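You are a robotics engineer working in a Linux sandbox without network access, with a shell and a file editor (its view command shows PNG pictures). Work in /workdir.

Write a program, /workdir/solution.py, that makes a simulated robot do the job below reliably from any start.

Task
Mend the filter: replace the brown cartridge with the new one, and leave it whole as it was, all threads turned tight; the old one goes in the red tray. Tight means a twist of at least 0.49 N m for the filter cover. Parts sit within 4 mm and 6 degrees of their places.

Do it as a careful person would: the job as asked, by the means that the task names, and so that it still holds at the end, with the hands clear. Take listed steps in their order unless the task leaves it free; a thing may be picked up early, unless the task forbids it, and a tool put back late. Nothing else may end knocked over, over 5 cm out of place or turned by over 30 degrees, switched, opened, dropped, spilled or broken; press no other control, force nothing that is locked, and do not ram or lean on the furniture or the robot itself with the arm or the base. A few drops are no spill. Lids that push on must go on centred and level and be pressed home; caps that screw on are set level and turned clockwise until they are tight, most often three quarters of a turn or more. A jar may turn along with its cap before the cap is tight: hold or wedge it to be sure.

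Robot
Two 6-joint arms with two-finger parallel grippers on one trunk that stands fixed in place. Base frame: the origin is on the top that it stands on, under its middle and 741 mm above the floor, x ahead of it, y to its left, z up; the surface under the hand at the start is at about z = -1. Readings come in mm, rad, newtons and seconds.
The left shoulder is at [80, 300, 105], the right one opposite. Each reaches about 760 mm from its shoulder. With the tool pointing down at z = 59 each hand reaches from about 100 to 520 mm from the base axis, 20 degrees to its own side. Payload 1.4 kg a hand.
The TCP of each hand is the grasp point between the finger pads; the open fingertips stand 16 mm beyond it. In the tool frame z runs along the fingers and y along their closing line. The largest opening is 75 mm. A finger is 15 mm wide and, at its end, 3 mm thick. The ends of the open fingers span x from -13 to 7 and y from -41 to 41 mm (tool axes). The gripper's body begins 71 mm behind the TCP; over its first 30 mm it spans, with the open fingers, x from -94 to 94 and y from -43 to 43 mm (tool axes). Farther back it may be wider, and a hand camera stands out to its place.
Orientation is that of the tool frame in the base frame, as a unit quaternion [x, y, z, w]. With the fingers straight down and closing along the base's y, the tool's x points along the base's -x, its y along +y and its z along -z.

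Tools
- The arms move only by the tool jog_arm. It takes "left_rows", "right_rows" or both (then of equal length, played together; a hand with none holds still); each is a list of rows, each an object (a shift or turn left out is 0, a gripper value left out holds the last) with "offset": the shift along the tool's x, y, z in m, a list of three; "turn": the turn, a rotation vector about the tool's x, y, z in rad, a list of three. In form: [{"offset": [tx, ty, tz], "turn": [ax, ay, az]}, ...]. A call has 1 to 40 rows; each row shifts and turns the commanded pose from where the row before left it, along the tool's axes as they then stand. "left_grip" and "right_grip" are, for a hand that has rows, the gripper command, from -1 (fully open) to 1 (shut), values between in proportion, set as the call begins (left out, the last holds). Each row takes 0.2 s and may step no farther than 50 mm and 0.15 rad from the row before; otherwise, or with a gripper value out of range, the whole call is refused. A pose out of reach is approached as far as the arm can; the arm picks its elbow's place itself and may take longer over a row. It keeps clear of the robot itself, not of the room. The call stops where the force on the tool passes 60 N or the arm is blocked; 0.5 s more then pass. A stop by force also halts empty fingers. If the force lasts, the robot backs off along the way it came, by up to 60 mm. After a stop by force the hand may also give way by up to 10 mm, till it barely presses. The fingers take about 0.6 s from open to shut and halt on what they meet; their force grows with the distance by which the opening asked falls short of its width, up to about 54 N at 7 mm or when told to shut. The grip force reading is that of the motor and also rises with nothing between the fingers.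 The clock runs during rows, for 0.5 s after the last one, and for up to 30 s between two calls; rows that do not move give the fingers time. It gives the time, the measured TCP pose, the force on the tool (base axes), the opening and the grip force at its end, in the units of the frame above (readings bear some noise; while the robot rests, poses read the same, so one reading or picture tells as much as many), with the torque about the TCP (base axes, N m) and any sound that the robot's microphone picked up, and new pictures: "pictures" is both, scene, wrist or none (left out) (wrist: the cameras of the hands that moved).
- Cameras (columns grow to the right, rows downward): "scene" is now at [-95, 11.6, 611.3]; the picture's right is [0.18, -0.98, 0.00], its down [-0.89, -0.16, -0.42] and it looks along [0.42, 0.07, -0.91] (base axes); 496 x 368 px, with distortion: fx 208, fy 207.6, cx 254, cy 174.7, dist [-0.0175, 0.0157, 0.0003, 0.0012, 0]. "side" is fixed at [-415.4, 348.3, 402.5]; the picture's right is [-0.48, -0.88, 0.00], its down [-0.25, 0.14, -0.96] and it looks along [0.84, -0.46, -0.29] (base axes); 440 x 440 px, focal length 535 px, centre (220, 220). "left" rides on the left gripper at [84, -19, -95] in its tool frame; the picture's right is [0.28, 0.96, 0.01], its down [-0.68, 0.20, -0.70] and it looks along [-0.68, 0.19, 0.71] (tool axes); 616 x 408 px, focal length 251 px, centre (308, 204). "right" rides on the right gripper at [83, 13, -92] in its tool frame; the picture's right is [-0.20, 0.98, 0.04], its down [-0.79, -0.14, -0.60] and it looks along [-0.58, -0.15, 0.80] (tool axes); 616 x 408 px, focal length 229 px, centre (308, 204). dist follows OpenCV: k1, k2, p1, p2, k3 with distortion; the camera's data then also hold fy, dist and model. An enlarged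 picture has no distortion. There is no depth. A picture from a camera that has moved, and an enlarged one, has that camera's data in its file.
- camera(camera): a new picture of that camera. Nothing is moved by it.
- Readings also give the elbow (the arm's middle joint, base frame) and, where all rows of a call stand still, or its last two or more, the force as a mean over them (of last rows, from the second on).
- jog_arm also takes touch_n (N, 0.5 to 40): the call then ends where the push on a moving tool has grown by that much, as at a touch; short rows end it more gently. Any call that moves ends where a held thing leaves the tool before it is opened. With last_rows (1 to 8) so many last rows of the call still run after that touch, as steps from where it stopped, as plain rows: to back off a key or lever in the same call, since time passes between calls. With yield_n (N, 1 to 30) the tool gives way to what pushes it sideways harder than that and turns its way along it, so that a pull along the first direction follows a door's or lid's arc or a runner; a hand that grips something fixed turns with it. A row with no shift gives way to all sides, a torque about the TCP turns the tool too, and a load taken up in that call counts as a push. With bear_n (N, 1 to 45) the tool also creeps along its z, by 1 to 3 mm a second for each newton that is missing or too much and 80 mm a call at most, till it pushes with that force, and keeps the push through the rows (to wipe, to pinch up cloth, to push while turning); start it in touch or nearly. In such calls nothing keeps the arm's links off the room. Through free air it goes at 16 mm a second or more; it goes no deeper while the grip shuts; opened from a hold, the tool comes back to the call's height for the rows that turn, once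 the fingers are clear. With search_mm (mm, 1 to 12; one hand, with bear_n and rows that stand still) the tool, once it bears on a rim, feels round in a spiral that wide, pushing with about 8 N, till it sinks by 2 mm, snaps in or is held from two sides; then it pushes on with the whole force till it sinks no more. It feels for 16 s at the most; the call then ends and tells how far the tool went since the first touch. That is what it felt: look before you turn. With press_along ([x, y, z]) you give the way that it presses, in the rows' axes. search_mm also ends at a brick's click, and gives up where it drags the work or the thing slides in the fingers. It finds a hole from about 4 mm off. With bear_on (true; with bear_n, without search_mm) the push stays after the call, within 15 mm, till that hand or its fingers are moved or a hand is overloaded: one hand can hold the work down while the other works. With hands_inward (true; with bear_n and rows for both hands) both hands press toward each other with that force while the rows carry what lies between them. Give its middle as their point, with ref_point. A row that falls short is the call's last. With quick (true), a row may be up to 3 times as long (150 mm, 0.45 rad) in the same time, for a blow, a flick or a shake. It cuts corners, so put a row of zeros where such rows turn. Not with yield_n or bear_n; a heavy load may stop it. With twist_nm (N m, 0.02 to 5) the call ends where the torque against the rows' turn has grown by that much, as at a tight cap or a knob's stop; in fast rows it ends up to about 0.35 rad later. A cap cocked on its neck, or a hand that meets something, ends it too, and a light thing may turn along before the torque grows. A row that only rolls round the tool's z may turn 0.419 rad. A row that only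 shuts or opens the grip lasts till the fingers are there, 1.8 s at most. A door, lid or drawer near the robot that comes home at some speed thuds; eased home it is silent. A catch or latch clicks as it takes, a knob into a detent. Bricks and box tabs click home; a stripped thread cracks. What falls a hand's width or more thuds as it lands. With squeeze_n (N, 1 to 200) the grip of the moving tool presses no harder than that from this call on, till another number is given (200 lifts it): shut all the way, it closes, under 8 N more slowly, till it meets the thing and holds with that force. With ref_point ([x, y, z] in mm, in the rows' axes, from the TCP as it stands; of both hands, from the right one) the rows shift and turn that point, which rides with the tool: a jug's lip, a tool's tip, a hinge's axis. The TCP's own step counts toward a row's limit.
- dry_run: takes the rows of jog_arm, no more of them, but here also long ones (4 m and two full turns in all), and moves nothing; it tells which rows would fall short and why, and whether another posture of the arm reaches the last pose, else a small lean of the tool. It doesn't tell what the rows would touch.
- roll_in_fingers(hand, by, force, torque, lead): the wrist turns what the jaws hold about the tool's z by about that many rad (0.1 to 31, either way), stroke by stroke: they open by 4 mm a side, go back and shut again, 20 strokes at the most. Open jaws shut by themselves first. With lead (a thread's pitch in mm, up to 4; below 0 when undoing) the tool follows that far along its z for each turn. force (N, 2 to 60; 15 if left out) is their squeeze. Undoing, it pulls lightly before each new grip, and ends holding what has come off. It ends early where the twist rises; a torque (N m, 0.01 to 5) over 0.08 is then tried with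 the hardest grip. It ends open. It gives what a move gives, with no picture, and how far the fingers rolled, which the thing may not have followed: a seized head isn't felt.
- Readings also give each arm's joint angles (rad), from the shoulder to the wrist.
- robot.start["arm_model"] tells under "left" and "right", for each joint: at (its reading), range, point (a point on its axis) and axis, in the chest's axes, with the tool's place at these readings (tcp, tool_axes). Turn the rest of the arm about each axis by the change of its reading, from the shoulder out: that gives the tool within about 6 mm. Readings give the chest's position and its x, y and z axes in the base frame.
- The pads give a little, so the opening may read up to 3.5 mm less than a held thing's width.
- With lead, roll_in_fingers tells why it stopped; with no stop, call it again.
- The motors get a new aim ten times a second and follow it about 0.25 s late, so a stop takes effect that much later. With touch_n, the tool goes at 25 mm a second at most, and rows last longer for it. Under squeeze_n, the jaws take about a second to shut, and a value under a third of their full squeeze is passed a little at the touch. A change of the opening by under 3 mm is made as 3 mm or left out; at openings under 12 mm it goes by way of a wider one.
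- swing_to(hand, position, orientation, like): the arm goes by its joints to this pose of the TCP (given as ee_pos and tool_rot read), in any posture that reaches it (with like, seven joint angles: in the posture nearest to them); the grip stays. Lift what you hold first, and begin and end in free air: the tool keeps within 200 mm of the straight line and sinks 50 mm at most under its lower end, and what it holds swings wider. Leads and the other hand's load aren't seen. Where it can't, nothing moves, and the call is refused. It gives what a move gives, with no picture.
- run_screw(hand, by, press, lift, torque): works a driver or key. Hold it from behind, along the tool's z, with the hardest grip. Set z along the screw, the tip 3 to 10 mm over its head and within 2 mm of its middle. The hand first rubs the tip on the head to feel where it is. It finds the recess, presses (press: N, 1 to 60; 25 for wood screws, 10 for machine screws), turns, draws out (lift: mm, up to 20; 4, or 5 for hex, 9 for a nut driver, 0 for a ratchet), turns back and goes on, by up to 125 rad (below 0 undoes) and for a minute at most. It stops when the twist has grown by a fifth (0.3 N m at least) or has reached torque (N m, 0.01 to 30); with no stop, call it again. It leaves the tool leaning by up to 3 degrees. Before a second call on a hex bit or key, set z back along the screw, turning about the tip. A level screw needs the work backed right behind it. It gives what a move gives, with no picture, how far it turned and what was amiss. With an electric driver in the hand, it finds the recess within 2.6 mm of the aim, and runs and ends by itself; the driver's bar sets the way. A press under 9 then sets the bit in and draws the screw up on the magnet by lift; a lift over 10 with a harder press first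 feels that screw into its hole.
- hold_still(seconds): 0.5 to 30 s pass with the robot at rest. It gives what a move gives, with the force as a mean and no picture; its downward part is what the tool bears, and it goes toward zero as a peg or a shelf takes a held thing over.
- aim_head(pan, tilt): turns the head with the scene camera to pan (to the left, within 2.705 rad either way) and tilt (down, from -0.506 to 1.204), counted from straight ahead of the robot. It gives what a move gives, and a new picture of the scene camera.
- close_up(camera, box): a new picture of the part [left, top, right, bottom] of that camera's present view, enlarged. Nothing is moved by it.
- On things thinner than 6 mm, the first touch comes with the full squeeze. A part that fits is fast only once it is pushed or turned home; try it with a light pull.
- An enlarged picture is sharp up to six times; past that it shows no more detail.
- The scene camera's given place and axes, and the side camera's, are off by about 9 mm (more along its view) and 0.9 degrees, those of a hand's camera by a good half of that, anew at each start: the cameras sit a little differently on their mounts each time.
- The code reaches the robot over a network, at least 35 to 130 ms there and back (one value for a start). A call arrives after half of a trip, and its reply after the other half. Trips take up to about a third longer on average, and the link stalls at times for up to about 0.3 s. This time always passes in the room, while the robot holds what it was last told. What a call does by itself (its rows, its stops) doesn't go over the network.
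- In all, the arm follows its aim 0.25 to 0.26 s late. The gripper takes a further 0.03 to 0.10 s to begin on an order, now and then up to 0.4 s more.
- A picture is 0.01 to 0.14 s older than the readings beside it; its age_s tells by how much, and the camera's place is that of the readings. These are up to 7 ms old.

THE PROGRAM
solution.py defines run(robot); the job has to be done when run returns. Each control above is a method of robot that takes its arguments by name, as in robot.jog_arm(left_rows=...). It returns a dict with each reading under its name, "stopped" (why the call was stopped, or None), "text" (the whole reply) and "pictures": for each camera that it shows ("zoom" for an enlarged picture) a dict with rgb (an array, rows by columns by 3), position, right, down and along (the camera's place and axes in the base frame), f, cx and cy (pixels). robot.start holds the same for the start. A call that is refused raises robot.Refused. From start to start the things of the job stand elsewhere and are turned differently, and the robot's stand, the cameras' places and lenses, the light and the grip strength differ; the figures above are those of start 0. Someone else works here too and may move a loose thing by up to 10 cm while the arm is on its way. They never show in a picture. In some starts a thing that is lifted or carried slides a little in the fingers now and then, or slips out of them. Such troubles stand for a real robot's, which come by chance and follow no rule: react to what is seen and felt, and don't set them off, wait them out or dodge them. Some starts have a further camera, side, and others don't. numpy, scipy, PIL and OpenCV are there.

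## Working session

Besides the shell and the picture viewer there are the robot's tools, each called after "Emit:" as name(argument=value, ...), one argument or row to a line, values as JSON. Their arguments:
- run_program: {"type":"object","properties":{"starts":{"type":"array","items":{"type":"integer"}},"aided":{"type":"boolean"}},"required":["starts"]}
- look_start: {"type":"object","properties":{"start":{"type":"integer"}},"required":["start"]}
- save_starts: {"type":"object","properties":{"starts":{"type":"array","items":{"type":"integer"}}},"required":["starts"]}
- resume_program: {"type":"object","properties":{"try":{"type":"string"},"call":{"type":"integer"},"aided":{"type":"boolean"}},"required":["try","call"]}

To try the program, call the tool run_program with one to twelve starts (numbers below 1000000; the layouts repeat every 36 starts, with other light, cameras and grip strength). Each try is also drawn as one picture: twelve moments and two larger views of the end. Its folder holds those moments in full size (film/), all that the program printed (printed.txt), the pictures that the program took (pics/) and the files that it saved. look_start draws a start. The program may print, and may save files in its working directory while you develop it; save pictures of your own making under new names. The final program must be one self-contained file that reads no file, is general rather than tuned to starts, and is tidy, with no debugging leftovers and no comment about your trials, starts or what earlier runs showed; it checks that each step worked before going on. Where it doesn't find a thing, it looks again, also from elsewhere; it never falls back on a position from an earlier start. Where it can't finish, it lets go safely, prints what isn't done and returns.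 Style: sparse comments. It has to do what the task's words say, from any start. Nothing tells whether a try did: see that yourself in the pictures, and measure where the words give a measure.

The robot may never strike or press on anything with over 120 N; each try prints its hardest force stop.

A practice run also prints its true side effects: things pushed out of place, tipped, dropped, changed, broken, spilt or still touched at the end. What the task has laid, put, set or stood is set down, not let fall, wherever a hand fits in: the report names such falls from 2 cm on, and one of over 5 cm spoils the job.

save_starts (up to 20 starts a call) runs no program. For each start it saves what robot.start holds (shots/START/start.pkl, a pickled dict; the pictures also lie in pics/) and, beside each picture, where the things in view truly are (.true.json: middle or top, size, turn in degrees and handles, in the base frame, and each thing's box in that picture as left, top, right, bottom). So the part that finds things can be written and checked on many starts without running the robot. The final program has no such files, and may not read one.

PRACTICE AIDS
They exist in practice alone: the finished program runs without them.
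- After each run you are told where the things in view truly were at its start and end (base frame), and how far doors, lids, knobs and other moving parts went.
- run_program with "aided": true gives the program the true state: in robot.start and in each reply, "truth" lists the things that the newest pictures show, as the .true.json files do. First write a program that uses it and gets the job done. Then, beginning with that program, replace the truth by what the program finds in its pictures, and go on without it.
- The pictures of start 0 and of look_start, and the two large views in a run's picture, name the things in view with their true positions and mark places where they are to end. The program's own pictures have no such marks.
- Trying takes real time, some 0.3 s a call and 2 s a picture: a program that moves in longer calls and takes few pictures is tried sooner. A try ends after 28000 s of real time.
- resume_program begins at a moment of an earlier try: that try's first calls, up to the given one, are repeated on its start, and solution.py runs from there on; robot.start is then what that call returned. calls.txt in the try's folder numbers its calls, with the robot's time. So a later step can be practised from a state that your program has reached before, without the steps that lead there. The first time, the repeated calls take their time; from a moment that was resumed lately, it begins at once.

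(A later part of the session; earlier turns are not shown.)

```bash
cd /workdir && cat src/c_*.py src/d_*.py src/e_*.py
```

```text
# ---------------------------------------------------------------- the things

CARTRIDGE_SEAT = 20.0
PLUG_SEAT = 115.0
COVER_SHUT, COVER_LOOSE = 30.5, 40.5
TRAY_FLOOR = 4.0
PITCH = 4.0


def box(x, y, low, high):
    return grid([-x, x], [-y, y], [low, high])


def rings(*profile):
    circle = about(UP, np.arange(12) * 30 * DEG)[..., 0]
    return np.vstack([1.03 * r * circle + z * UP for r, z in profile])


def rounded_square(half, radius, z):
    quarter, arc = (grid(range(4), np.linspace(0, 1, 4)) * np.pi / 2).T
    return (np.sqrt(2) * (half - radius) * about(UP, quarter + np.pi / 4) + radius * about(UP, quarter + arc))[..., 0] + z * UP


def raised(solids, height):
    return [solid.raised(height) for solid in solids]


def spins(stop, step):
    return Pose(R=about(UP, np.arange(0, stop, step) * DEG))


def tipped(height, tilt, stop, step):
    return list(spins(stop, step) @ Pose(height * UP, about([0, 1, 0], tilt * DEG)))


def holds(tip_height, leans):
    """Tool poses in a part's frame with the lowest corners of the fingers at that height, close to its axis."""
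    lean = np.array(leans) * DEG
    corner = aim(0.0, lean) @ [6, 0, 16]
    return Pose(tip_height * UP - corner * [0.8, 0, 1], aim(0.0, lean))


def finger_solids(width):
    levels = [(-5.5, 6.1, 2.8, 16), (-27.5, 7, 7.15, -11.7), (-45, 8, 16.3, -36)]
    solids = []
    for side in (-1, 1):
        cuts = [[(x, side * (width / 2 + y), z) for x, y in ((a, 0), (b, 0), (b, t), (a, t / 2))] for a, b, t, z in levels]
        solids += [Hull(cuts[0] + cuts[1], "dark"), Hull(cuts[1] + cuts[2], "dark")]
    return solids


PALM = [Hull(grid([-60, 9], [-70, 70], [-75, -34]), "none")]
PLATE = [Hull(box(79, 61, 1, 5), "dark", 1)]
SOCKET = [Lathe([(0, 6), (56, 6), (56, 24), (52.3, 30), (42.6, 30), (42.6, 41.8), (41.2, 44.4), (34.4, 44.4), (34.4, 20), (0, 20)], "blue")]
COLLAR = [Lathe([(43, 0), (49.1, 0), (49.1, 18.5), (43, 30), (36, 30), (36, 21.5), (43, 13.5)], "blue")]
CAP = [Lathe([(0, 135), (41, 135), (41, 137), (38, 140), (0, 140)], "blue")]
HANDLE = [Hull(box(26.75, 5, 142, 158.8), "blue", 3)]


class Thing:
    """Something on the table. Its frame lies in the middle of its foot."""

    fallen = ()

    def __init__(self, name, solids, corners, upright=(Pose(),)):
        self.name, self.solids, self.corners, self.upright = name, solids, corners, list(upright)
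        self.planes = np.unique(ConvexHull(corners).equations.round(4), axis=0)
        self.middle = corners[:, 2].max() / 2 * UP
        self.radius, self.extent = norm(corners[:, :2]).max(), norm(corners - self.middle).max()
        self.pose = None

    def gap(self, points):
        normals = self.pose.R @ self.planes[:, :3].T
        return ((points - self.pose.p) @ normals + self.planes[:, 3]).max(axis=-1)


class Cartridge(Thing):
    fallen = tipped(27.5, 90, 180, 12)
    holds, best_lean, squeeze, weight = holds(88, [25, 35, 45, 55, 65, 75]), 45 * DEG, 45, 0.7
    sides = [(end @ spin, 55.0) for end in (Pose(), Pose(125 * UP, np.diag([1, -1, -1]))) for spin in spins(360, 15)]

    def __init__(self, name, paint, bore=()):
        tube = Lathe([(14, 0), (27.5, 0), (27.5, 125), (14, 125)], paint, bore)
        super().__init__(name, [tube], rings(*((27.5, z) for z in np.linspace(0, 125, 4))))


class Plug(Thing):
    fallen = tipped(3.8, 25, 360, 45)
    holds, best_lean, squeeze, weight = holds(16.5, [25, 35, 45]), 35 * DEG, 30, 0.1
    sides = [(spin, 18.0) for spin in spins(360, 15)]

    def __init__(self):
        profile = [(0, 0), (9, 0), (13, 10), (30, 10), (30, 13), (9, 13), (9, 27), (0, 27)]
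        super().__init__("guide plug", [Lathe(profile, "yellow")], rings((9, 0), (30, 11.5), (9, 27)))


class Cover(Thing):
    fallen = tipped(50, 94, 360, 10)
    holds, best_lean, squeeze, weight = holds(144, [40, 45, 50, 55, 60, 65]), 52 * DEG, 200, 2.0
    sides = list(zip(spins(360, 90), [16.0, 59.5] * 2))

    def __init__(self):
        super().__init__("cover", COLLAR + CAP + HANDLE, rings((49, 0), (49, 20), (44, 60), (42, 100), (41, 138), (30, 162)))


class Base(Thing):
    def __init__(self):
        super().__init__("filter", PLATE + SOCKET, np.vstack([box(80, 62, 0, 6), box(80, 6, 0, 22), rings((55, 28), (42, 44))]))


class Tray(Thing):
    def __init__(self):
        shell = Hull(np.vstack([rounded_square(73, 16, 3), rounded_square(79, 19, 35)]), "red", 1.5)
        super().__init__("red tray", [shell], box(80, 80, 0, 35), spins(90, 10))


class Leaflet(Thing):
    def __init__(self):
        face = np.vstack([grid([-92, -89], [-211, 211], [0]), grid([52, 55], [-211, 211], [267])])
        stand = np.vstack([face, box(96, 211, 0, 3), grid([75], [-211, 211], [267])])
        super().__init__("leaflet", [Hull(face, "white")], stand, Pose(R=about(UP, np.arange(-45, 46, 5) * DEG)))


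class Mast(Thing):
    def __init__(self):
        super().__init__("mast", [], np.vstack([rings((52, 0), (45, 100)), rings((25, 560)) - [160, 0, 0]]))
        self.pose = Pose()


# ---------------------------------------------------------------- calibration

class Survey:
    """A Kalman filter for the place of the filter and the errors of the joint readings and camera mounts."""

    BASE = slice(0, 4)
    JOINTS = {"left": slice(4, 10), "right": slice(10, 16)}
    MOUNT = {"left": slice(16, 22), "right": slice(22, 28), "scene": slice(28, 34)}

    def __init__(self, start):
        self.chains = {hand: Chain(start, hand) for hand in self.JOINTS}
        self.mounts = {hand: tool_reading(start, hand).inverse() @ camera_pose(start["pictures"][hand]) for hand in self.JOINTS}
        joints, mount = np.array([0.8, 0.8, 0.7, 1.6, 1.3, 2.3]) * DEG, [5, 5, 5] + [0.5 * DEG] * 3
        self.scale = np.r_[50, 50, 8, 0.2, joints, joints, mount, mount, 8, 8, 14, [0.8 * DEG] * 3]
        self.state, self.spread = np.zeros(34), np.diag(self.scale ** 2)

    def offsets(self, hand):
        return self.state[self.JOINTS[hand]]

    def base(self, state):
        return Pose(state[:3], about(UP, state[3]))

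    def tool(self, view, state):
        chain = self.chains[view.name]
        return chain.forward(chain.inverse(view.told @ self.mounts[view.name].inverse()) + state[self.JOINTS[view.name]])

    def camera(self, view, state):
        error = state[self.MOUNT[view.name]]
        told = self.tool(view, state) @ self.mounts[view.name] if view.name in self.mounts else view.told
        return told @ Pose(error[:3], rot(error[3:]))

    def drift(self, hand, travel):
        k = self.JOINTS[hand]
        self.spread[k, k] += np.eye(6) * min(travel, 1.0) * (0.1 * DEG) ** 2

    def linearised(self, view, place, seen, pivot, state):
        def miss(x):
            return seen.step_to(view.pose @ self.camera(view, x).inverse() @ place(x), pivot)

        now = miss(state)
        return now, np.column_stack([(miss(state + step) - now) / step.sum() for step in np.diag(self.scale / 100)])

    def doubt(self, view, place, pivot):
        slopes = self.linearised(view, place, place(self.state), pivot, self.state)[1]
        spread = np.sqrt(np.diag(slopes @ self.spread @ slopes.T))
        return np.array([spread[:2].max(), spread[2], spread[3:5].max(), spread[5]]) + [2, 2, 0.01, 0.01]

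    def update(self, view, place, fit, pivot, play=np.zeros(6)):
        """Learns from a fit of something whose pose is place(state), give or take its play."""
        noise = np.diag(np.square(np.r_[0.5, 0.5, 0.5, 0.004, 0.004, 0.004] + play))
        weight = np.linalg.solve(np.eye(6) + fit.information @ noise, fit.information)
        prior, state = np.linalg.inv(self.spread), self.state
        for _ in range(2):
            miss, slopes = self.linearised(view, place, fit.pose, pivot, state)
            self.spread = np.linalg.inv(prior + slopes.T @ weight @ slopes)
            state = state - self.spread @ (slopes.T @ weight @ miss + prior @ (state - self.state))
        self.state, before = state, view.pose
        view.pose = self.camera(view, state)
        return view.pose @ before.inverse() @ fit.pose


# ---------------------------------------------------------------- moving an arm

class Trouble(Exception):
    """A step did not work out."""


def tool_reading(readings, hand):
    return Pose(readings[hand + "_ee_pos"], Rotation.from_quat(readings[hand + "_tool_rot"]).as_matrix())


def beads(a, b, radius, end_radius=None):
    ends = np.r_[a, radius], np.r_[b, end_radius or radius]
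    return np.linspace(*ends, int(norm(ends[1] - ends[0]) / max(1.2 * radius, 18)) + 2)


def carried(pose, balls):
    centres = pose(balls[:, :3])
    return np.concatenate([centres, np.broadcast_to(balls[:, 3:], centres.shape[:-1] + (1,))], axis=-1)


def between(balls, others):
    square = dot(balls[..., :3], balls[..., :3])[..., None] - 2 * balls[..., :3] @ others[:, :3].T + dot(others[:, :3], others[:, :3])
    return (np.sqrt(np.abs(square)) - others[:, 3] - balls[..., 3:]).min(axis=(-1, -2))


class Link:
    def __init__(self, robot):
        self.robot, self.readings = robot, dict(robot.start)

    def call(self, name, **arguments):
        try:
            reply = getattr(self.robot, name)(**arguments)
        except self.robot.Refused as refusal:
            raise Trouble(f"{name} was refused: {refusal}") from refusal
        self.readings.update(reply)
        return reply


class Arm:
    """One arm, in corrected joint angles. Its commands lead by the joints' friction and sag."""

    FRICTION = np.array([0.5, 0.8, 1.25, 1.45, 1.0, 0.85]) * DEG
    STIFFNESS = np.array([75, 75, 75, 10, 10, 10]) * 1000.0
    LEVERS = np.array([350, 350, 300, 200, 170, 120])
    OPEN = 75.0

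    def __init__(self, hand, link, survey):
        self.hand, self.link, self.survey, self.chain = hand, link, survey, survey.chains[hand]
        self.foot, self.lens = self.chain.points[0], survey.mounts[hand]
        self.command, self.in_step = tool_reading(link.readings, hand), True
        self.drag, self.trim = np.zeros(6), np.zeros(6)
        self.load = self.grip = None
        foot, shoulder, elbow, pitch, wrist = self.chain.points[:5]
        crest = elbow + 55 * np.cross(unit(pitch - elbow), self.chain.axes[1])
        motor = wrist - 55 * self.chain.axes[4] * np.sign(self.chain.axes[4] @ self.chain.tool.R[:, 0])
        self.limbs = [beads(foot - 25 * UP, shoulder, 46), beads(shoulder, elbow, 40, 46), beads(crest, pitch, 42, 38), beads(wrist, motor, 38)]
        self.rest = self.chain.inverse(Pose(self.foot * [1, 1, 0] + [240, 0, 300], aim(0.0, 55 * DEG)))

    def reading(self, name):
        return self.link.readings[f"{self.hand}_{name}"]

    @property
    def width(self):
        return self.reading("gripper_width")

    @property
    def joints(self):
        return self.chain.inverse(tool_reading(self.link.readings, self.hand)) + self.survey.offsets(self.hand)

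    @property
    def pose(self):
        return self.chain.forward(self.joints)

    def heading(self, point):
        return bearing(point - self.foot)

    def slack(self, q):
        """How far these postures are from the joint limits and from singular ones (rad)."""
        chain = self.chain
        reach = norm((chain.links(q)[3](chain.points[4]) - self.foot)[..., :2])
        limits = np.minimum(chain.margin(q) - 0.02, chain.margin(q - self.survey.offsets(self.hand)) - 0.04)
        return np.min([limits, (reach - 60) / 300, np.sin(q[..., 4]) - 0.3, (q[..., 2] - 0.55) / 2], axis=0)

    def hand_balls(self, width):
        camera = self.lens([0, 0, -13])
        balls = [beads((-44, 0, -95), (-44, 0, -135), 32), beads((-15, 0, -130), camera, 9), [np.r_[camera, 22]],
                 beads((-14, -26, -78), (-14, 26, -78), 20), beads((-72, -22, -88), (-72, 22, -88), 26)]
        for side in (-1, 1):
            y = side * (width / 2 + 2)
            balls += [beads((3, y, 13), (-5, y + 16 * side, -54), 3, 16), beads((-3, y, 13), (-40, y + 6 * side, -40), 3, 10),
                      beads((-50, y + 12 * side, -54), (-80, y + 14 * side, -60), 15)]
        return np.vstack(balls)

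    def balls(self, q, width=None):
        """Balls that cover the base, the three links and the hand."""
        links = self.chain.links(q)
        hand = carried(links[5] @ self.chain.tool, self.hand_balls(width or self.width))
        return [carried(link, limb) for link, limb in zip(links, self.limbs)] + [hand]

    def sag(self, q):
        if self.load is None:
            return self.trim
        rise = (self.chain.forward(q + 1e-3 * np.eye(6)).p[:, 2] - self.chain.forward(q).p[2]) / 1e-3
        return self.trim + self.load.weight * rise / self.STIFFNESS

    def resync(self):
        self.command, self.in_step, self.drag = tool_reading(self.link.readings, self.hand), True, np.zeros(6)
        self.link.call("swing_to", hand=self.hand, position=list(self.reading("ee_pos")),
                       orientation=list(self.reading("tool_rot")), like=list(self.reading("joint angles")))

    def jog(self, aims, still=1, **options):
        """Moves the command through these joint angles. Returns why it stopped early, if it did."""
        rows = []
        for q in aims:
            goal = self.chain.forward(q - self.survey.offsets(self.hand))
            step = self.command.inverse() @ goal
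            turn = rotvec(step.R)
            n = int(max(norm(step.p) / 48, norm(turn) / 0.145)) + 1
            rows += [{"offset": (step.p @ rot(turn * k / n) / n / 1000).tolist(), "turn": (turn / n).tolist()} for k in range(n)]
            self.command = goal
        rows += [{}] * still
        for k in range(0, len(rows), 40):
            self.in_step = False
            reply = self.link.call("jog_arm", **{self.hand + "_rows": rows[k:k + 40]}, **options)
            if reply["stopped"] or "out of reach" in reply["text"]:
                return reply["stopped"] or "out of reach"
            self.in_step = True
        return None

    def follow(self, waypoints, pace, free=True, **options):
        """Goes through joint waypoints at up to pace mm a row. In free air, it learns from where it ends."""
        if not self.in_step:
            self.resync()
        corners = np.vstack([self.joints, waypoints])
        along = np.r_[0, np.cumsum(norm(np.diff(corners, axis=0) * self.LEVERS) + 1e-6)]
        eased = along[-1] * (1 - np.cos(np.linspace(0, np.pi, int(1.3 * along[-1] / pace) + 2))) / 2
        path = np.column_stack([np.interp(eased, along, column) for column in corners.T])
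        aims = []
        for q, step in zip(path[1:], np.diff(path, axis=0)):
            self.drag = np.clip(self.drag + step / (0.12 * DEG), -1, 1)
            aims.append(q + self.sag(q) + self.drag * self.FRICTION)
        self.survey.drift(self.hand, along[-1] / 300)
        stopped = self.jog(aims, **options)
        if self.load is not None and self.width < 0.5 * self.load.sides[0][1]:
            raise Trouble(f"the {self.load.name} slipped out of the {self.hand} hand")
        if stopped and free:
            raise Trouble(f"the {self.hand} arm was stopped: {stopped}")
        if free:
            self.trim = np.clip(self.trim + 0.7 * (path[-1] - self.joints), -1.5 * self.FRICTION, 1.5 * self.FRICTION)
        return stopped

    def move(self, goal, pace=12, free=True, **options):
        start = self.pose
        step = np.outer(np.linspace(0, 1, 7)[1:], start.step_to(goal))
        q = self.chain.inverse(start.turned(step[:, 3:], start.p).shifted(step[:, :3]))
        if self.slack(q).min() < min(self.slack(self.joints), 0) - 0.03:
            raise Trouble(f"the {self.hand} arm cannot reach that far")
        return self.follow(q, pace, free, **options)

    def settle(self, goal, tolerance=1.2):
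        for _ in range(4):
            miss = self.pose.step_to(goal)
            if norm(miss[:3]) < tolerance and norm(miss[3:]) < 0.4 * DEG * tolerance:
                break
            self.move(goal)

    def relax(self):
        if not self.in_step:
            self.resync()
        self.drag, self.trim = np.zeros(6), np.zeros(6)
        self.jog([self.joints], still=0)

    def fingers(self, width, squeeze=200):
        if not self.in_step:
            self.resync()
        self.jog([], still=3, squeeze_n=squeeze, **{self.hand + "_grip": 1 - 2 * min(width / self.OPEN, 1)})
```

```bash
cd /workdir && cat src/f_*.py
```

```text
# ---------------------------------------------------------------- where things are, and ways between them

class World:
    def __init__(self, robot):
        self.link, self.survey = Link(robot), Survey(robot.start)
        self.arms = [Arm(hand, self.link, self.survey) for hand in ("left", "right")]
        self.base, self.cover, self.plug, self.tray, self.leaflet = Base(), Cover(), Plug(), Tray(), Leaflet()
        self.old, self.new = Cartridge("old cartridge", "brown"), Cartridge("new cartridge", "white", bore=(0, 3))
        self.things = [self.base, self.cover, self.plug, self.old, self.new, self.tray, self.leaflet, Mast()]
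        self.greys = {name: View(name, robot.start["pictures"][name]).grey for name in ("left", "right", "scene")}
        self.overview = None
        self.threaded = True

    @property
    def table(self):
        return self.survey.state[2]

    def other(self, arm):
        return self.arms[1 - self.arms.index(arm)]

    def holder(self, part):
        return next((arm for arm in self.arms if arm.load is part), None)

    def standing(self):
        return [thing for thing in self.things if thing.pose is not None and not self.holder(thing)]

    def stack(self, point):
        """The things that stand under or round a point."""
        return [thing for thing in self.standing() if norm((thing.pose.p - point)[:2]) < min(thing.radius, 60)]

    def solids_but(self, *things):
        return [(thing.solids, thing.pose) for thing in self.things if thing.pose is not None and thing not in (*things, self.tray)]

    # -------- pictures

    def view(self, name, picture):
        view = View(name, picture, self.greys[name])
        view.pose = self.survey.camera(view, self.survey.state)
        for arm in self.arms:
            if arm.load:
                arm.load.pose = arm.pose @ arm.grip
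            if arm.hand == name:
                view.fingers = [(finger_solids(arm.width) + PALM, view.pose.inverse() @ arm.pose)]
            else:
                view.mask(np.vstack(arm.balls(arm.joints)))
        return view

    def photo(self, name):
        view = self.view(name, self.link.call("camera", camera=name)["pictures"][name])
        if name == "scene":
            self.overview = view
        return view

    def turn_head(self, pan):
        self.overview = self.view("scene", self.link.call("aim_head", pan=pan, tilt=0.95)["pictures"]["scene"])

    def close_up(self, centre, radius):
        wide = self.overview
        wide.pose = self.survey.camera(wide, self.survey.state)
        half = wide.size / 2 * np.clip(2 * radius * wide.scale(centre) / wide.size[1], 1 / 6, 1)
        uv = np.clip(wide.project(centre), half, wide.size - half)
        return self.view("scene", self.link.call("close_up", camera="scene", box=np.r_[uv - half, uv + half].tolist())["pictures"]["zoom"])

    def match(self, thing, view, guess, doubt, pivot=None, least=0.6):
        fit = Fit([view], thing.solids, guess, doubt, thing.middle if pivot is None else pivot, self.solids_but(thing))
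        return fit if fit.quality > least and fit.length > min(1.5 * thing.extent, 300) else None

    # -------- calibration

    def learn(self, view, place, fit, pivot, play=np.zeros(6)):
        seen = self.survey.update(view, place, fit, pivot, play)
        base = self.survey.base(self.survey.state)
        shift = base.p - self.base.pose.p
        for thing in self.standing():
            if thing.solids:
                thing.pose = thing.pose.shifted(shift)
        self.base.pose = base
        return seen

    def register(self, view):
        """Corrects the view and its arm by the filter's base, and by the cover while that is on its thread."""
        survey, base, cover = self.survey, self.base, self.cover
        fit = self.match(base, view, base.pose, survey.doubt(view, survey.base, base.middle))
        if fit:
            self.learn(view, survey.base, fit, base.middle)
        if self.threaded:
            seat = base.pose.inverse() @ cover.pose

            def place(state):
                return survey.base(state) @ seat

            fit = self.match(cover, view, cover.pose, survey.doubt(view, place, cover.middle) + [0, 1, 0, 0.1])
            if fit:
                seen = self.learn(view, place, fit, cover.middle, [0.3, 0.3, 2, 0.002, 0.002, 0.2])
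                cover.pose = Pose([*base.pose.p[:2], seen.p[2]], about(UP, seen.yaw))
        return fit is not None

    def register_whole(self, view):
        parts, pivot = (self.base, self.cover, self.plug, self.old), 90 * UP
        solids = self.base.solids + raised(COLLAR + CAP, self.cover.pose.p[2] - self.table) + raised(self.old.solids, CARTRIDGE_SEAT)
        doubt, others = self.survey.doubt(view, self.survey.base, pivot), self.solids_but(*parts)
        for tilt in ([0, 0, 0], [1, 0, 0], [-1, 0, 0], [0, 1, 0], [0, -1, 0]):
            guess = self.base.pose.turned(1.5 * doubt[2] * np.array(tilt), self.base.pose(pivot))
            fit = Fit([view], solids, guess, doubt, pivot, others)
            if fit.quality > 0.62 and fit.length > 400:
                self.learn(view, self.survey.base, fit, pivot, [1.5, 1.5, 1.5, 0.01, 0.01, 0.02])
                return True
        return False

    def register_fingers(self, arm, view):
        view.fingers = []
        fit = Fit([view], finger_solids(arm.width), arm.pose, [5, 5, 0.008, 0.006], np.zeros(3), [(PALM, arm.pose)])
        if fit.quality > 0.7:
            self.survey.update(view, lambda state: self.survey.tool(view, state), fit, np.zeros(3))
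        view.fingers = [(finger_solids(arm.width) + PALM, view.pose.inverse() @ arm.pose)]

    def find_filter(self):
        shape = SOCKET + raised(COLLAR + CAP, COVER_SHUT) + raised(self.old.solids, CARTRIDGE_SEAT)
        for guess in itertools.islice(candidates(self.overview, shape, [Pose()]), 3):
            view = self.close_up(guess(90 * UP), 130)
            fit = Fit([view], shape, guess, [10, 10, 0.015, 0], 90 * UP)
            if fit.quality > 0.45:
                self.survey.state[Survey.BASE] = [*fit.pose.p[:2], 0, best_spin([view], PLATE, fit.pose, [(shape, fit.pose)]).yaw]
                self.base.pose = self.survey.base(self.survey.state)
                self.old.pose = self.base.pose.raised(CARTRIDGE_SEAT)
                self.plug.pose = self.old.pose.raised(PLUG_SEAT)
                handle = best_spin([view], CAP + HANDLE, fit.pose.raised(COVER_SHUT))
                self.cover.pose = Pose(self.base.pose(COVER_SHUT * UP), about(UP, handle.yaw))
                if self.register_whole(view):
                    self.register(view)
                return True
        return False

    # -------- loose things

    def in_the_open(self, thing, pose):
        middle = pose(thing.middle)[None]
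        board, eye = self.leaflet.pose, self.overview.pose.p
        if thing is self.leaflet or board is None:
            return True
        hidden = self.leaflet.solids[0].hits(board.inverse()(middle), unit(eye - middle) @ board.R, 0, 2000)
        return not hidden[0]

    def find(self, thing, fallen=True):
        """Looks for a thing with the head camera: where it was, then all over the table."""
        if thing.pose is not None and self.confirm(thing, thing.pose):
            return True
        self.photo("scene")
        for rests in (thing.upright, thing.fallen if fallen else ()):
            guesses = candidates(self.overview, thing.solids, [rest.raised(self.table) for rest in rests])
            guesses = (guess for guess in guesses if self.in_the_open(thing, guess))
            if any(self.confirm(thing, guess) for guess in itertools.islice(guesses, 4)):
                return True
        return False

    def confirm(self, thing, guess):
        view = self.close_up(guess(thing.middle), thing.extent + 30)
        if thing is self.cover:
            guess = best_spin([view], thing.solids, Fit([view], COLLAR + CAP, guess, [5, 1, 0.01, 0.08], thing.middle).pose)
        fit = self.match(thing, view, guess, [5, 1, 0.01, 0.08], least=0.55)
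        if fit:
            thing.pose = fit.pose
        return fit is not None

    def viewpoint(self, arm, target, height, swing=0.0, room=20):
        """A posture from which the hand's camera sees a column of that height, if there is one."""
        turn, lean, back, z = grid(np.arange(-60, 61, 15) * DEG, np.arange(15, 56, 10) * DEG, range(70, 220, 35), range(150, 290, 30)).T
        azimuth = arm.heading(target) + turn
        tools = Pose(target - back[:, None] * about(UP, azimuth)[..., 0], aim(azimuth, lean)).raised(z)
        seen = (tools @ arm.lens).inverse()(target + rings((70, 0), (50, height))[::2])
        cut = np.maximum(np.abs(seen[..., :2]) / np.maximum(seen[..., 2:], 1) - [1.0, 0.66], 0).sum(axis=(1, 2))
        q = arm.chain.inverse(tools)
        cost = self.strain(arm, q, room=room) + 100 * cut + 25 * np.abs(turn - swing) + norm(seen).mean(axis=1) / 10
        return q[cost.argmin()] if np.isfinite(cost.min()) else None

    def free_spots(self, arm, part):
        """Bare places on the table for a part, best first."""
        view = self.overview
        spots = grid(range(110, 460, 20), range(-400, 401, 20), [self.table])
        patch = spots[:, None] + rings((part.radius + 15, 0), (part.radius / 2, 0))
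        light, tint = (View.sample(view.maps[name], view.project(patch)) for name in ("light", "tint"))
        doubt = 3 * (~view.shows(patch)).mean(axis=1) + 3 * tint.mean(axis=1) + 2 * np.maximum(np.ptp(light, axis=1) - 0.3, 0)
        column = spots[:, None] + np.outer([0, 1, 2], part.middle)
        room = np.min([thing.gap(column).min(axis=1) for thing in self.standing() if thing is not part], axis=0) - part.radius
        lanes = [thing.pose.p - 130 * unit((thing.pose.p - start) * [1, 1, 0]) for thing in (self.base, self.new, self.tray)
                 for start in (view.pose.p, *(one.foot for one in self.arms)) if norm((thing.pose.p - start)[:2]) < 520]
        lane = norm((spots[:, None] - lanes)[..., :2]).min(axis=1) - part.radius
        feet = np.min([norm((spots - one.foot)[:, :2]) for one in self.arms], axis=0)
        cost = (doubt + np.maximum(70 - room, 0) / 40 + np.maximum(70 - lane, 0) * part.middle[2] / 5000
                + ((norm((spots - arm.foot)[:, :2]) - 290) / 130) ** 2 + norm(spots - self.base.pose.p) / 600)
        usable = (room > 20) & (feet > 120 + part.radius)
        return spots[usable][np.argsort(cost[usable])]

    # -------- planning

    def gaps(self, arm, q, width=None, ignore=(), loaded=False):
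        """For each posture, the distances to the table, the robot and each thing."""
        base, upper, fore, wrist, hand = arm.balls(q, width)
        if loaded:
            hand = np.concatenate([hand, carried(arm.chain.forward(q) @ arm.grip, np.pad(arm.load.corners, ((0, 0), (0, 1))))], axis=-2)
        balls, other = np.concatenate([upper, fore, wrist, hand], axis=-2), self.other(arm)
        own = np.concatenate([base, upper], axis=-2)[..., None, :]
        gaps = [(balls[..., 2] - balls[..., 3]).min(axis=-1) - self.table,
                between(balls, np.vstack(other.balls(other.joints))) - 15,
                (norm(hand[..., None, :, :3] - own[..., :3]) - hand[..., None, :, 3] - own[..., 3]).min(axis=(-1, -2))]
        gaps += [(thing.gap(balls[..., :3]) - balls[..., 3]).min(axis=-1) for thing in self.standing() if thing not in ignore]
        return np.stack(gaps, axis=-1)

    @staticmethod
    def crowding(gaps):
        return np.sum((np.maximum(45 - gaps, 0) / 12) ** 3, axis=-1)

    def strain(self, arm, q, width=None, ignore=(), room=4):
        """How awkward these postures are; infinite where the arm cannot go."""
        slack = arm.slack(q)
        cost, able = np.full(slack.shape, np.inf), slack > 0
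        if able.any():
            gaps = self.gaps(arm, q[able], width, ignore)
            cramp = (np.maximum(0.2 - slack[able], 0) / 0.07) ** 3 + 3 * q[able][:, 5] ** 2
            cost[able] = np.where(gaps.min(axis=-1) > room, self.crowding(gaps) + cramp, np.inf)
        return cost

    def route(self, arm, goal):
        """Joint waypoints to a posture: the cheapest way through postures above and beside the direct one."""
        chain, start, loaded = arm.chain, arm.joints, arm.load is not None
        share, out, up = grid(np.linspace(0, 1, 5), [-130, -60, 0, 70], [0, 40, 90, 150, 210]).T
        direct = chain.forward(start + np.outer(share, goal - start))
        nodes = chain.inverse(direct.shifted(out[:, None] * about(UP, arm.heading(direct.p))[..., 0]).raised(up))
        nodes = np.clip(nodes, chain.low + 0.12, chain.high - 0.12)
        nodes = np.vstack([start, goal, nodes[arm.slack(nodes) > 0]])
        gaps = self.gaps(arm, nodes, loaded=loaded)
        least = np.minimum(gaps[:2].min(axis=0), 10) - 3
        nodes = nodes[np.all(gaps > least, axis=1)]
        cost = norm((nodes[:, None] - nodes) * arm.LEVERS) + 30
        checked = np.eye(len(nodes), dtype=bool)
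        while True:
            total, before = dijkstra(np.where(checked, cost, cost * (1 + checked.sum() / 300)), indices=1, return_predecessors=True)
            if not np.isfinite(total[0]):
                raise Trouble(f"the {arm.hand} arm finds no free way")
            way = [0]
            while way[-1] != 1:
                way.append(before[way[-1]])
            fresh = [(a, b) for a, b in itertools.pairwise(way) if not checked[a, b]]
            if not fresh:
                return nodes[way[1:]]
            for a, b in fresh:
                q = np.linspace(nodes[a], nodes[b], int(cost[a, b] / 18) + 2)
                gaps = self.gaps(arm, q, loaded=loaded)
                passable = np.all(gaps > least) and arm.slack(q).min() > min(arm.slack(start), 0) - 0.01
                cost[a, b] = cost[b, a] = cost[a, b] * (1 + self.crowding(gaps).mean()) if passable else np.inf
                checked[a, b] = checked[b, a] = True

    def travel(self, arm, goal):
        if norm((goal - arm.joints) * arm.LEVERS) > 10:
            arm.follow(self.route(arm, goal), 28 if arm.load else 42)
```

```bash
cd /workdir && cat src/g_*.py
```

```text
# ---------------------------------------------------------------- the job

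def backed(tool):
    return tool.shifted(25 * UP - 45 * tool.axis)


def opening(width):
    return min(width + 32, Arm.OPEN)


class Place:
    """Where a part goes: at a height on its host, or on the bare table. It comes in from entry mm above."""

    def __init__(self, host, height, entry):
        self.host, self.height, self.entry = host, height, entry

    @property
    def point(self):
        return self.host.pose(self.height * UP)


class Job:
    def __init__(self, robot):
        world = self.world = World(robot)
        self.aside = Place(None, 0, 20)
        self.homes = {world.old: Place(world.tray, TRAY_FLOOR, 45), world.new: Place(world.base, CARTRIDGE_SEAT, 36),
                      world.plug: Place(world.new, PLUG_SEAT, 20), world.cover: Place(world.base, COVER_LOOSE, 130)}
        self.surveyed = self.tight = False

    # -------- looking

    def park(self, arm):
        self.world.travel(arm, arm.rest)

    def search(self, name, found):
        world = self.world
        if found():
            return
        for pan in (-0.5, 0.5, 0.0):
            world.turn_head(pan)
            if found():
                return
        raise Trouble(f"the {name} is nowhere to be seen")

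    def locate(self, thing):
        self.search(thing.name, lambda: self.world.find(thing))

    def take_stock(self):
        world = self.world
        for arm in world.arms:
            world.register_fingers(arm, world.photo(arm.hand))
        world.turn_head(0.0)
        self.search("filter", world.find_filter)
        for thing in (world.leaflet, world.tray, world.new):
            world.find(thing, fallen=False)
        for arm in world.arms:
            self.park(arm)
            arm.resync()
        world.find(world.leaflet)
        self.locate(world.tray)
        self.locate(world.new)
        for arm in world.arms:
            self.calibrate(arm)
        world.register(world.close_up(world.base.pose(90 * UP), 120))
        self.surveyed = True

    def calibrate(self, arm):
        world, good = self.world, 0
        for swing in (0, 30, -30):
            posture = world.viewpoint(arm, world.base.pose.p, 195, swing * DEG, 20 if good else 40)
            if posture is not None:
                world.travel(arm, posture)
                view = world.photo(arm.hand)
                world.register_fingers(arm, view)
                good += world.register_whole(view) and world.register(view)
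        self.park(arm)
        if not good:
            raise Trouble(f"the {arm.hand} hand's camera does not make out the filter")

    # -------- taking hold

    def goal_points(self, arm, part, place):
        return place.point[None] if place.host else self.world.free_spots(arm, part)[:40:5]

    def best_goal(self, arm, part, grip, points, entry):
        """The cost and the pose of the part for the first of these points that the arm can set it on."""
        world = self.world
        for point in points:
            goals = spins(360, 15).shifted(point)
            tools = (goals @ grip.inverse()).raised([[0], [entry + 15]])
            cost = world.strain(arm, arm.chain.inverse(tools), Arm.OPEN, world.stack(point) + [part]).sum(axis=0)
            if np.isfinite(cost.min()):
                return cost.min(), goals[cost.argmin()]
        return np.inf, None

    def best_hold(self, part, place, lift):
        world, options = self.world, []
        sides = Pose([side.p for side, _ in part.sides], [side.R for side, _ in part.sides])
        widths = np.array([width for _, width in part.sides])
        for arm in world.arms:
            points = self.goal_points(arm, part, place)
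            for hold in part.holds:
                tools = part.pose @ sides @ hold
                cost = sum(world.strain(arm, arm.chain.inverse(pose), opening(widths.max()), world.stack(part.pose.p))
                           for pose in (tools, backed(tools), tools.raised(lift))) + widths - widths.min()
                k = cost.argmin()
                if np.isfinite(cost[k]):
                    there = self.best_goal(arm, part, hold.inverse(), points, place.entry)[0]
                    odd = ((np.pi - hold.tilt - part.best_lean) / (5 * DEG)) ** 2
                    options.append((cost[k] + there + odd, arm, sides[k] @ hold, widths[k]))
        options = [option for option in options if np.isfinite(option[0])]
        return min(options, key=lambda option: option[0])[1:] if options else None

    def sight(self, arm, part):
        """Measures a standing part with the hand's camera."""
        world = self.world
        view = world.photo(arm.hand)
        seen = world.register(view)
        if not (part is world.cover and world.threaded):
            seen = world.match(part, view, part.pose, [6, 3, 0.02, 0.1])
            if seen:
                part.pose = seen.pose
        if not seen:
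            raise Trouble(f"the {part.name} is not where it was")

    def grasp(self, arm, part, hold, width):
        world = self.world
        self.park(world.other(arm))
        if abs(arm.width - opening(width)) > 4:
            arm.fingers(opening(width))
        world.travel(arm, arm.chain.inverse(backed(part.pose @ hold)))
        self.sight(arm, part)
        arm.move((part.pose @ hold).raised(12), pace=20)
        if not (part is world.cover and world.threaded):
            self.sight(arm, part)
        arm.settle(part.pose @ hold, 1.2 if part is world.plug else 2)
        arm.fingers(0, part.squeeze)
        if abs(arm.width - width + 1) > 4:
            raise Trouble(f"the {arm.hand} hand did not get hold of the {part.name}")

    def let_go(self, arm):
        if arm.load:
            arm.load.pose, arm.load = arm.pose @ arm.grip, None
        arm.relax()
        arm.fingers(opening(arm.width))
        arm.move(backed(arm.pose), pace=20)

    def draw_up(self, arm, height):
        """Lifts the held part straight up. False if it does not come along."""
        start = arm.pose
        arm.move(start.raised(18), pace=10, free=False)
        if arm.pose.p[2] < start.p[2] + 3.5:
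            arm.move(start, free=False)
            return False
        for rise in np.linspace(18, height, int(np.ceil((height - 18) / 26)) + 1)[1:]:
            arm.move(start.raised(rise), pace=10)
        return True

    def take(self, part, place):
        world = self.world
        lift = 15 + max([home.entry for other, home in self.homes.items()
                         if type(other) is type(part) and world.base in world.stack(part.pose.p)], default=20)
        choice = self.best_hold(part, place, lift)
        if choice is None:
            place, choice = self.aside, self.best_hold(part, self.aside, lift)
        if choice is None:
            raise Trouble(f"no hand can get at the {part.name}")
        arm, hold, width = choice
        self.grasp(arm, part, hold, width)
        if hold.axis[2] > 0:
            part.pose = part.pose.turned(np.pi * part.pose.R[:, 0], part.pose(part.middle))
        arm.load, arm.grip = part, arm.pose.inverse() @ part.pose
        if not self.draw_up(arm, lift):
            self.let_go(arm)
            raise Trouble(f"the {part.name} does not come up")
        return arm, place

    # -------- setting down

    def check_grip(self, arm, view, doubt):
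        part = arm.load
        pivot = arm.grip.inverse().p * UP
        for pitch in (0, 12, -12, 25, -25):
            guess = arm.pose @ arm.grip.turned([0, pitch * DEG, 0], np.zeros(3))
            fit = self.world.match(part, view, guess, doubt, pivot)
            if fit:
                part.pose, arm.grip = fit.pose, arm.pose.inverse() @ fit.pose
                return True
        return False

    def line_up(self, arm, place, goal):
        """Brings the held part upright over its place, as the cameras see both. Returns the part's goal."""
        world, part = self.world, arm.load
        for _ in range(3):
            view = world.photo(arm.hand)
            world.register(view)
            self.check_grip(arm, view, [3, 3, 0.08, 0.02])
            if place.host is world.new:
                fit = world.match(world.new, view, world.new.pose, [3, 2, 0.03, 0])
                if not fit:
                    raise Trouble("the new cartridge is not where it was")
                world.new.pose = fit.pose
            if part is world.cover and place.host:
                view = world.close_up(world.base.pose(160 * UP), 175)
                world.register(view)
                self.check_grip(arm, view, [3, 1.5, 0.04, 0.02])
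            if place.host:
                goal = Pose(place.point, goal.R)
            miss = part.pose.step_to(goal.raised(place.entry))
            arm.settle(goal.raised(place.entry) @ arm.grip.inverse())
            if norm(miss[:2]) < 4 and norm(miss[3:5]) < 3 * DEG or place.host in (None, world.tray):
                break
        return goal

    @staticmethod
    def lower(arm, tool, entry):
        """Goes down till the part rests. False if it is held up on the way."""
        for height in np.linspace(entry, 12, int(np.ceil((entry - 12) / 22)) + 1)[1:]:
            arm.move(tool.raised(height), pace=10)
            if arm.pose.p[2] > tool.p[2] + height + 8:
                return False
            arm.settle(tool.raised(height), 2)
        for depth in (2, 5, 8, 12):
            arm.move(tool.raised(-depth), pace=5, free=False)
            if arm.pose.p[2] > tool.p[2] - depth + 3:
                break
        return arm.pose.p[2] < tool.p[2] + 5

    def put(self, arm, place):
        world, part = self.world, arm.load
        goal = self.best_goal(arm, part, arm.grip, self.goal_points(arm, part, place), place.entry)[1]
        if goal is None:
            raise Trouble(f"the {arm.hand} hand cannot bring the {part.name} to its place")
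        world.travel(arm, arm.chain.inverse(goal.raised(place.entry + 12) @ arm.grip.inverse()))
        for _ in range(3):
            goal = self.line_up(arm, place, goal)
            tool = goal @ arm.grip.inverse()
            if self.lower(arm, tool, place.entry):
                self.let_go(arm)
                part.pose = goal
                self.sight(arm, part)
                return
            arm.move(tool.raised(place.entry + 10), pace=10)
        raise Trouble(f"the {part.name} does not go down into its place")

    def carry(self, part, place):
        world = self.world
        arm = world.holder(part)
        if arm is None:
            for one in world.arms:
                self.park(one)
            self.check_table()
            arm, place = self.take(part, place)
        self.put(arm, place)

    def check_table(self):
        world = self.world
        for thing in (world.tray, world.new, world.old, world.cover, world.plug):
            if world.base not in world.stack(thing.pose.p):
                self.locate(thing)
        world.photo("scene")

    # -------- the thread

    def best_stroke(self, sense):
        """The arms take turns, each handing over halfway between their headings."""
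        world, cover, options = self.world, self.world.cover, []
        axis = cover.pose.p
        for arm, hold, (side, width) in itertools.product(world.arms, cover.holds, cover.sides):
            heading = arm.heading(axis)
            handover = heading + sense * (sense * (world.other(arm).heading(axis) - heading) % np.pi) / 2
            tool = cover.pose @ side @ hold
            wanted = sense * wrap(handover - bearing(tool.axis))
            if not -10 * DEG < wanted < 150 * DEG:
                continue
            angles = np.linspace(0, max(wanted, 25 * DEG), 9)
            sweep = tool.turned(np.outer(sense * angles, UP), axis)
            cost = sum(world.strain(arm, arm.chain.inverse(poses), opening(width), world.stack(axis), 8) for poses in (sweep, backed(sweep)))
            n = np.isfinite(np.cumsum(cost)).sum()
            if n > 2:
                odd = ((np.pi - hold.tilt - cover.best_lean) / (3 * DEG)) ** 2
                lifts = sense > 0 and arm.slack(arm.chain.inverse(sweep[:n].raised(150))).max() > 0.05
                options.append((cost[:n].max() / 2 + odd + 2 * width - angles[n - 1] / DEG - 20 * lifts, arm, side @ hold, width, sense * angles[n - 1]))
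        if not options:
            raise Trouble("no hand can turn the cover's handle")
        return min(options, key=lambda option: option[0])[1:]

    def grip_handle(self, sense):
        for arm in self.world.arms:
            self.park(arm)
        arm, hold, width, angle = self.best_stroke(sense)
        self.grasp(arm, self.world.cover, hold, width)
        return arm, angle

    def sweep(self, arm, angle):
        angles = np.linspace(0, angle, 13)
        return arm.pose.turned(np.outer(angles, UP), self.world.base.pose.p).raised(PITCH * angles / (2 * np.pi))

    def turn(self, arm, angle, press=0, pace=30, **options):
        """Turns the gripped cover. Returns how far it went."""
        cover, before = self.world.cover, arm.pose
        arm.follow(arm.chain.inverse(self.sweep(arm, angle)[1:].raised(-press)), pace, free=False, **options)
        turned = before.step_to(arm.pose)[5]
        cover.pose = cover.pose.turned(turned * UP, cover.pose.p).raised(PITCH * turned / (2 * np.pi))
        return turned

    def unscrew(self):
        world, cover = self.world, self.world.cover
        lift = self.homes[cover].entry + 12
        self.tight = False
        for _ in range(24):
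            arm, angle = self.grip_handle(1)
            slack = arm.slack(arm.chain.inverse(self.sweep(arm, angle).raised(lift)))
            if slack.max() > 0:
                first = angle * max(np.argmax(np.minimum(slack, 0.2) - 0.01 * np.abs(np.arange(13) - 6)), 1) / 12
                angle -= self.turn(arm, first)
                seat = arm.pose
                arm.load, arm.grip = cover, seat.inverse() @ cover.pose
                if self.draw_up(arm, lift):
                    world.threaded = False
                    return
                arm.load = None
            if angle > 8 * DEG:
                self.turn(arm, angle)
            self.let_go(arm)
        raise Trouble("the cover does not come off")

    def snug(self, arm):
        """Leads the cover by a few degrees at a time, so that the soft wrist bounds the twist."""
        lead = 8 * DEG
        while lead < 20 * DEG and arm.slack(arm.chain.inverse(backed(self.sweep(arm, -lead)))).min() > 0:
            turned = self.turn(arm, -lead, press=2, pace=8)
            twist = arm.reading("torque")[2]
            if twist > 1.1 and turned > -2 * DEG:
                return True
            if twist < 0.3 and turned < -lead / 2:
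                break
            if turned > -2 * DEG:
                lead += 1.5 * DEG
        return False

    def screw_down(self):
        world = self.world
        world.threaded = True
        for _ in range(24):
            arm, angle = self.grip_handle(-1)
            turned = self.turn(arm, angle, press=4, pace=24, twist_nm=0.5)
            self.tight = (turned - angle > 8 * DEG or arm.reading("torque")[2] > 0.5) and self.snug(arm)
            self.let_go(arm)
            if self.tight:
                return
        raise Trouble("the cover does not get tight")

    # -------- the order of work

    def in_filter(self, part):
        return norm((part.pose.p - self.world.base.pose.p)[:2]) < 45

    def at_home(self, part):
        miss = part.pose.p - self.homes[part].point
        return not self.world.holder(part) and norm(miss[:2]) < (50 if part is self.world.old else 7) and abs(miss[2]) < 7

    def step(self):
        """Does the next thing that is due. False when nothing is left."""
        world = self.world
        cover, plug, old, new = world.cover, world.plug, world.old, world.new
        if not self.surveyed:
            self.take_stock()
            return True
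        filled = self.at_home(new) and self.at_home(plug)
        if not filled and world.threaded:
            self.unscrew()
        elif not filled and (self.in_filter(cover) or world.holder(cover)):
            self.carry(cover, self.aside)
        elif not self.at_home(new) and (self.in_filter(plug) or world.holder(plug)):
            self.carry(plug, self.aside)
        elif due := [part for part in self.homes if not self.at_home(part)]:
            self.carry(due[0], self.homes[due[0]])
        elif not self.tight:
            self.screw_down()
        else:
            return False
        return True

    def recover(self):
        for arm in self.world.arms:
            if arm.load and arm.width > 0.5 * arm.load.sides[0][1]:
                continue
            arm.load = None
            if norm((arm.joints - arm.rest) * arm.LEVERS) > 40:
                self.let_go(arm)
                self.park(arm)

    def work(self):
        for _ in range(4):
            try:
                while self.step():
                    pass
                break
            except Trouble as trouble:
                print(trouble)
                self.recover()
        for arm in self.world.arms:
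            self.park(arm)


def run(robot):
    Job(robot).work()
```

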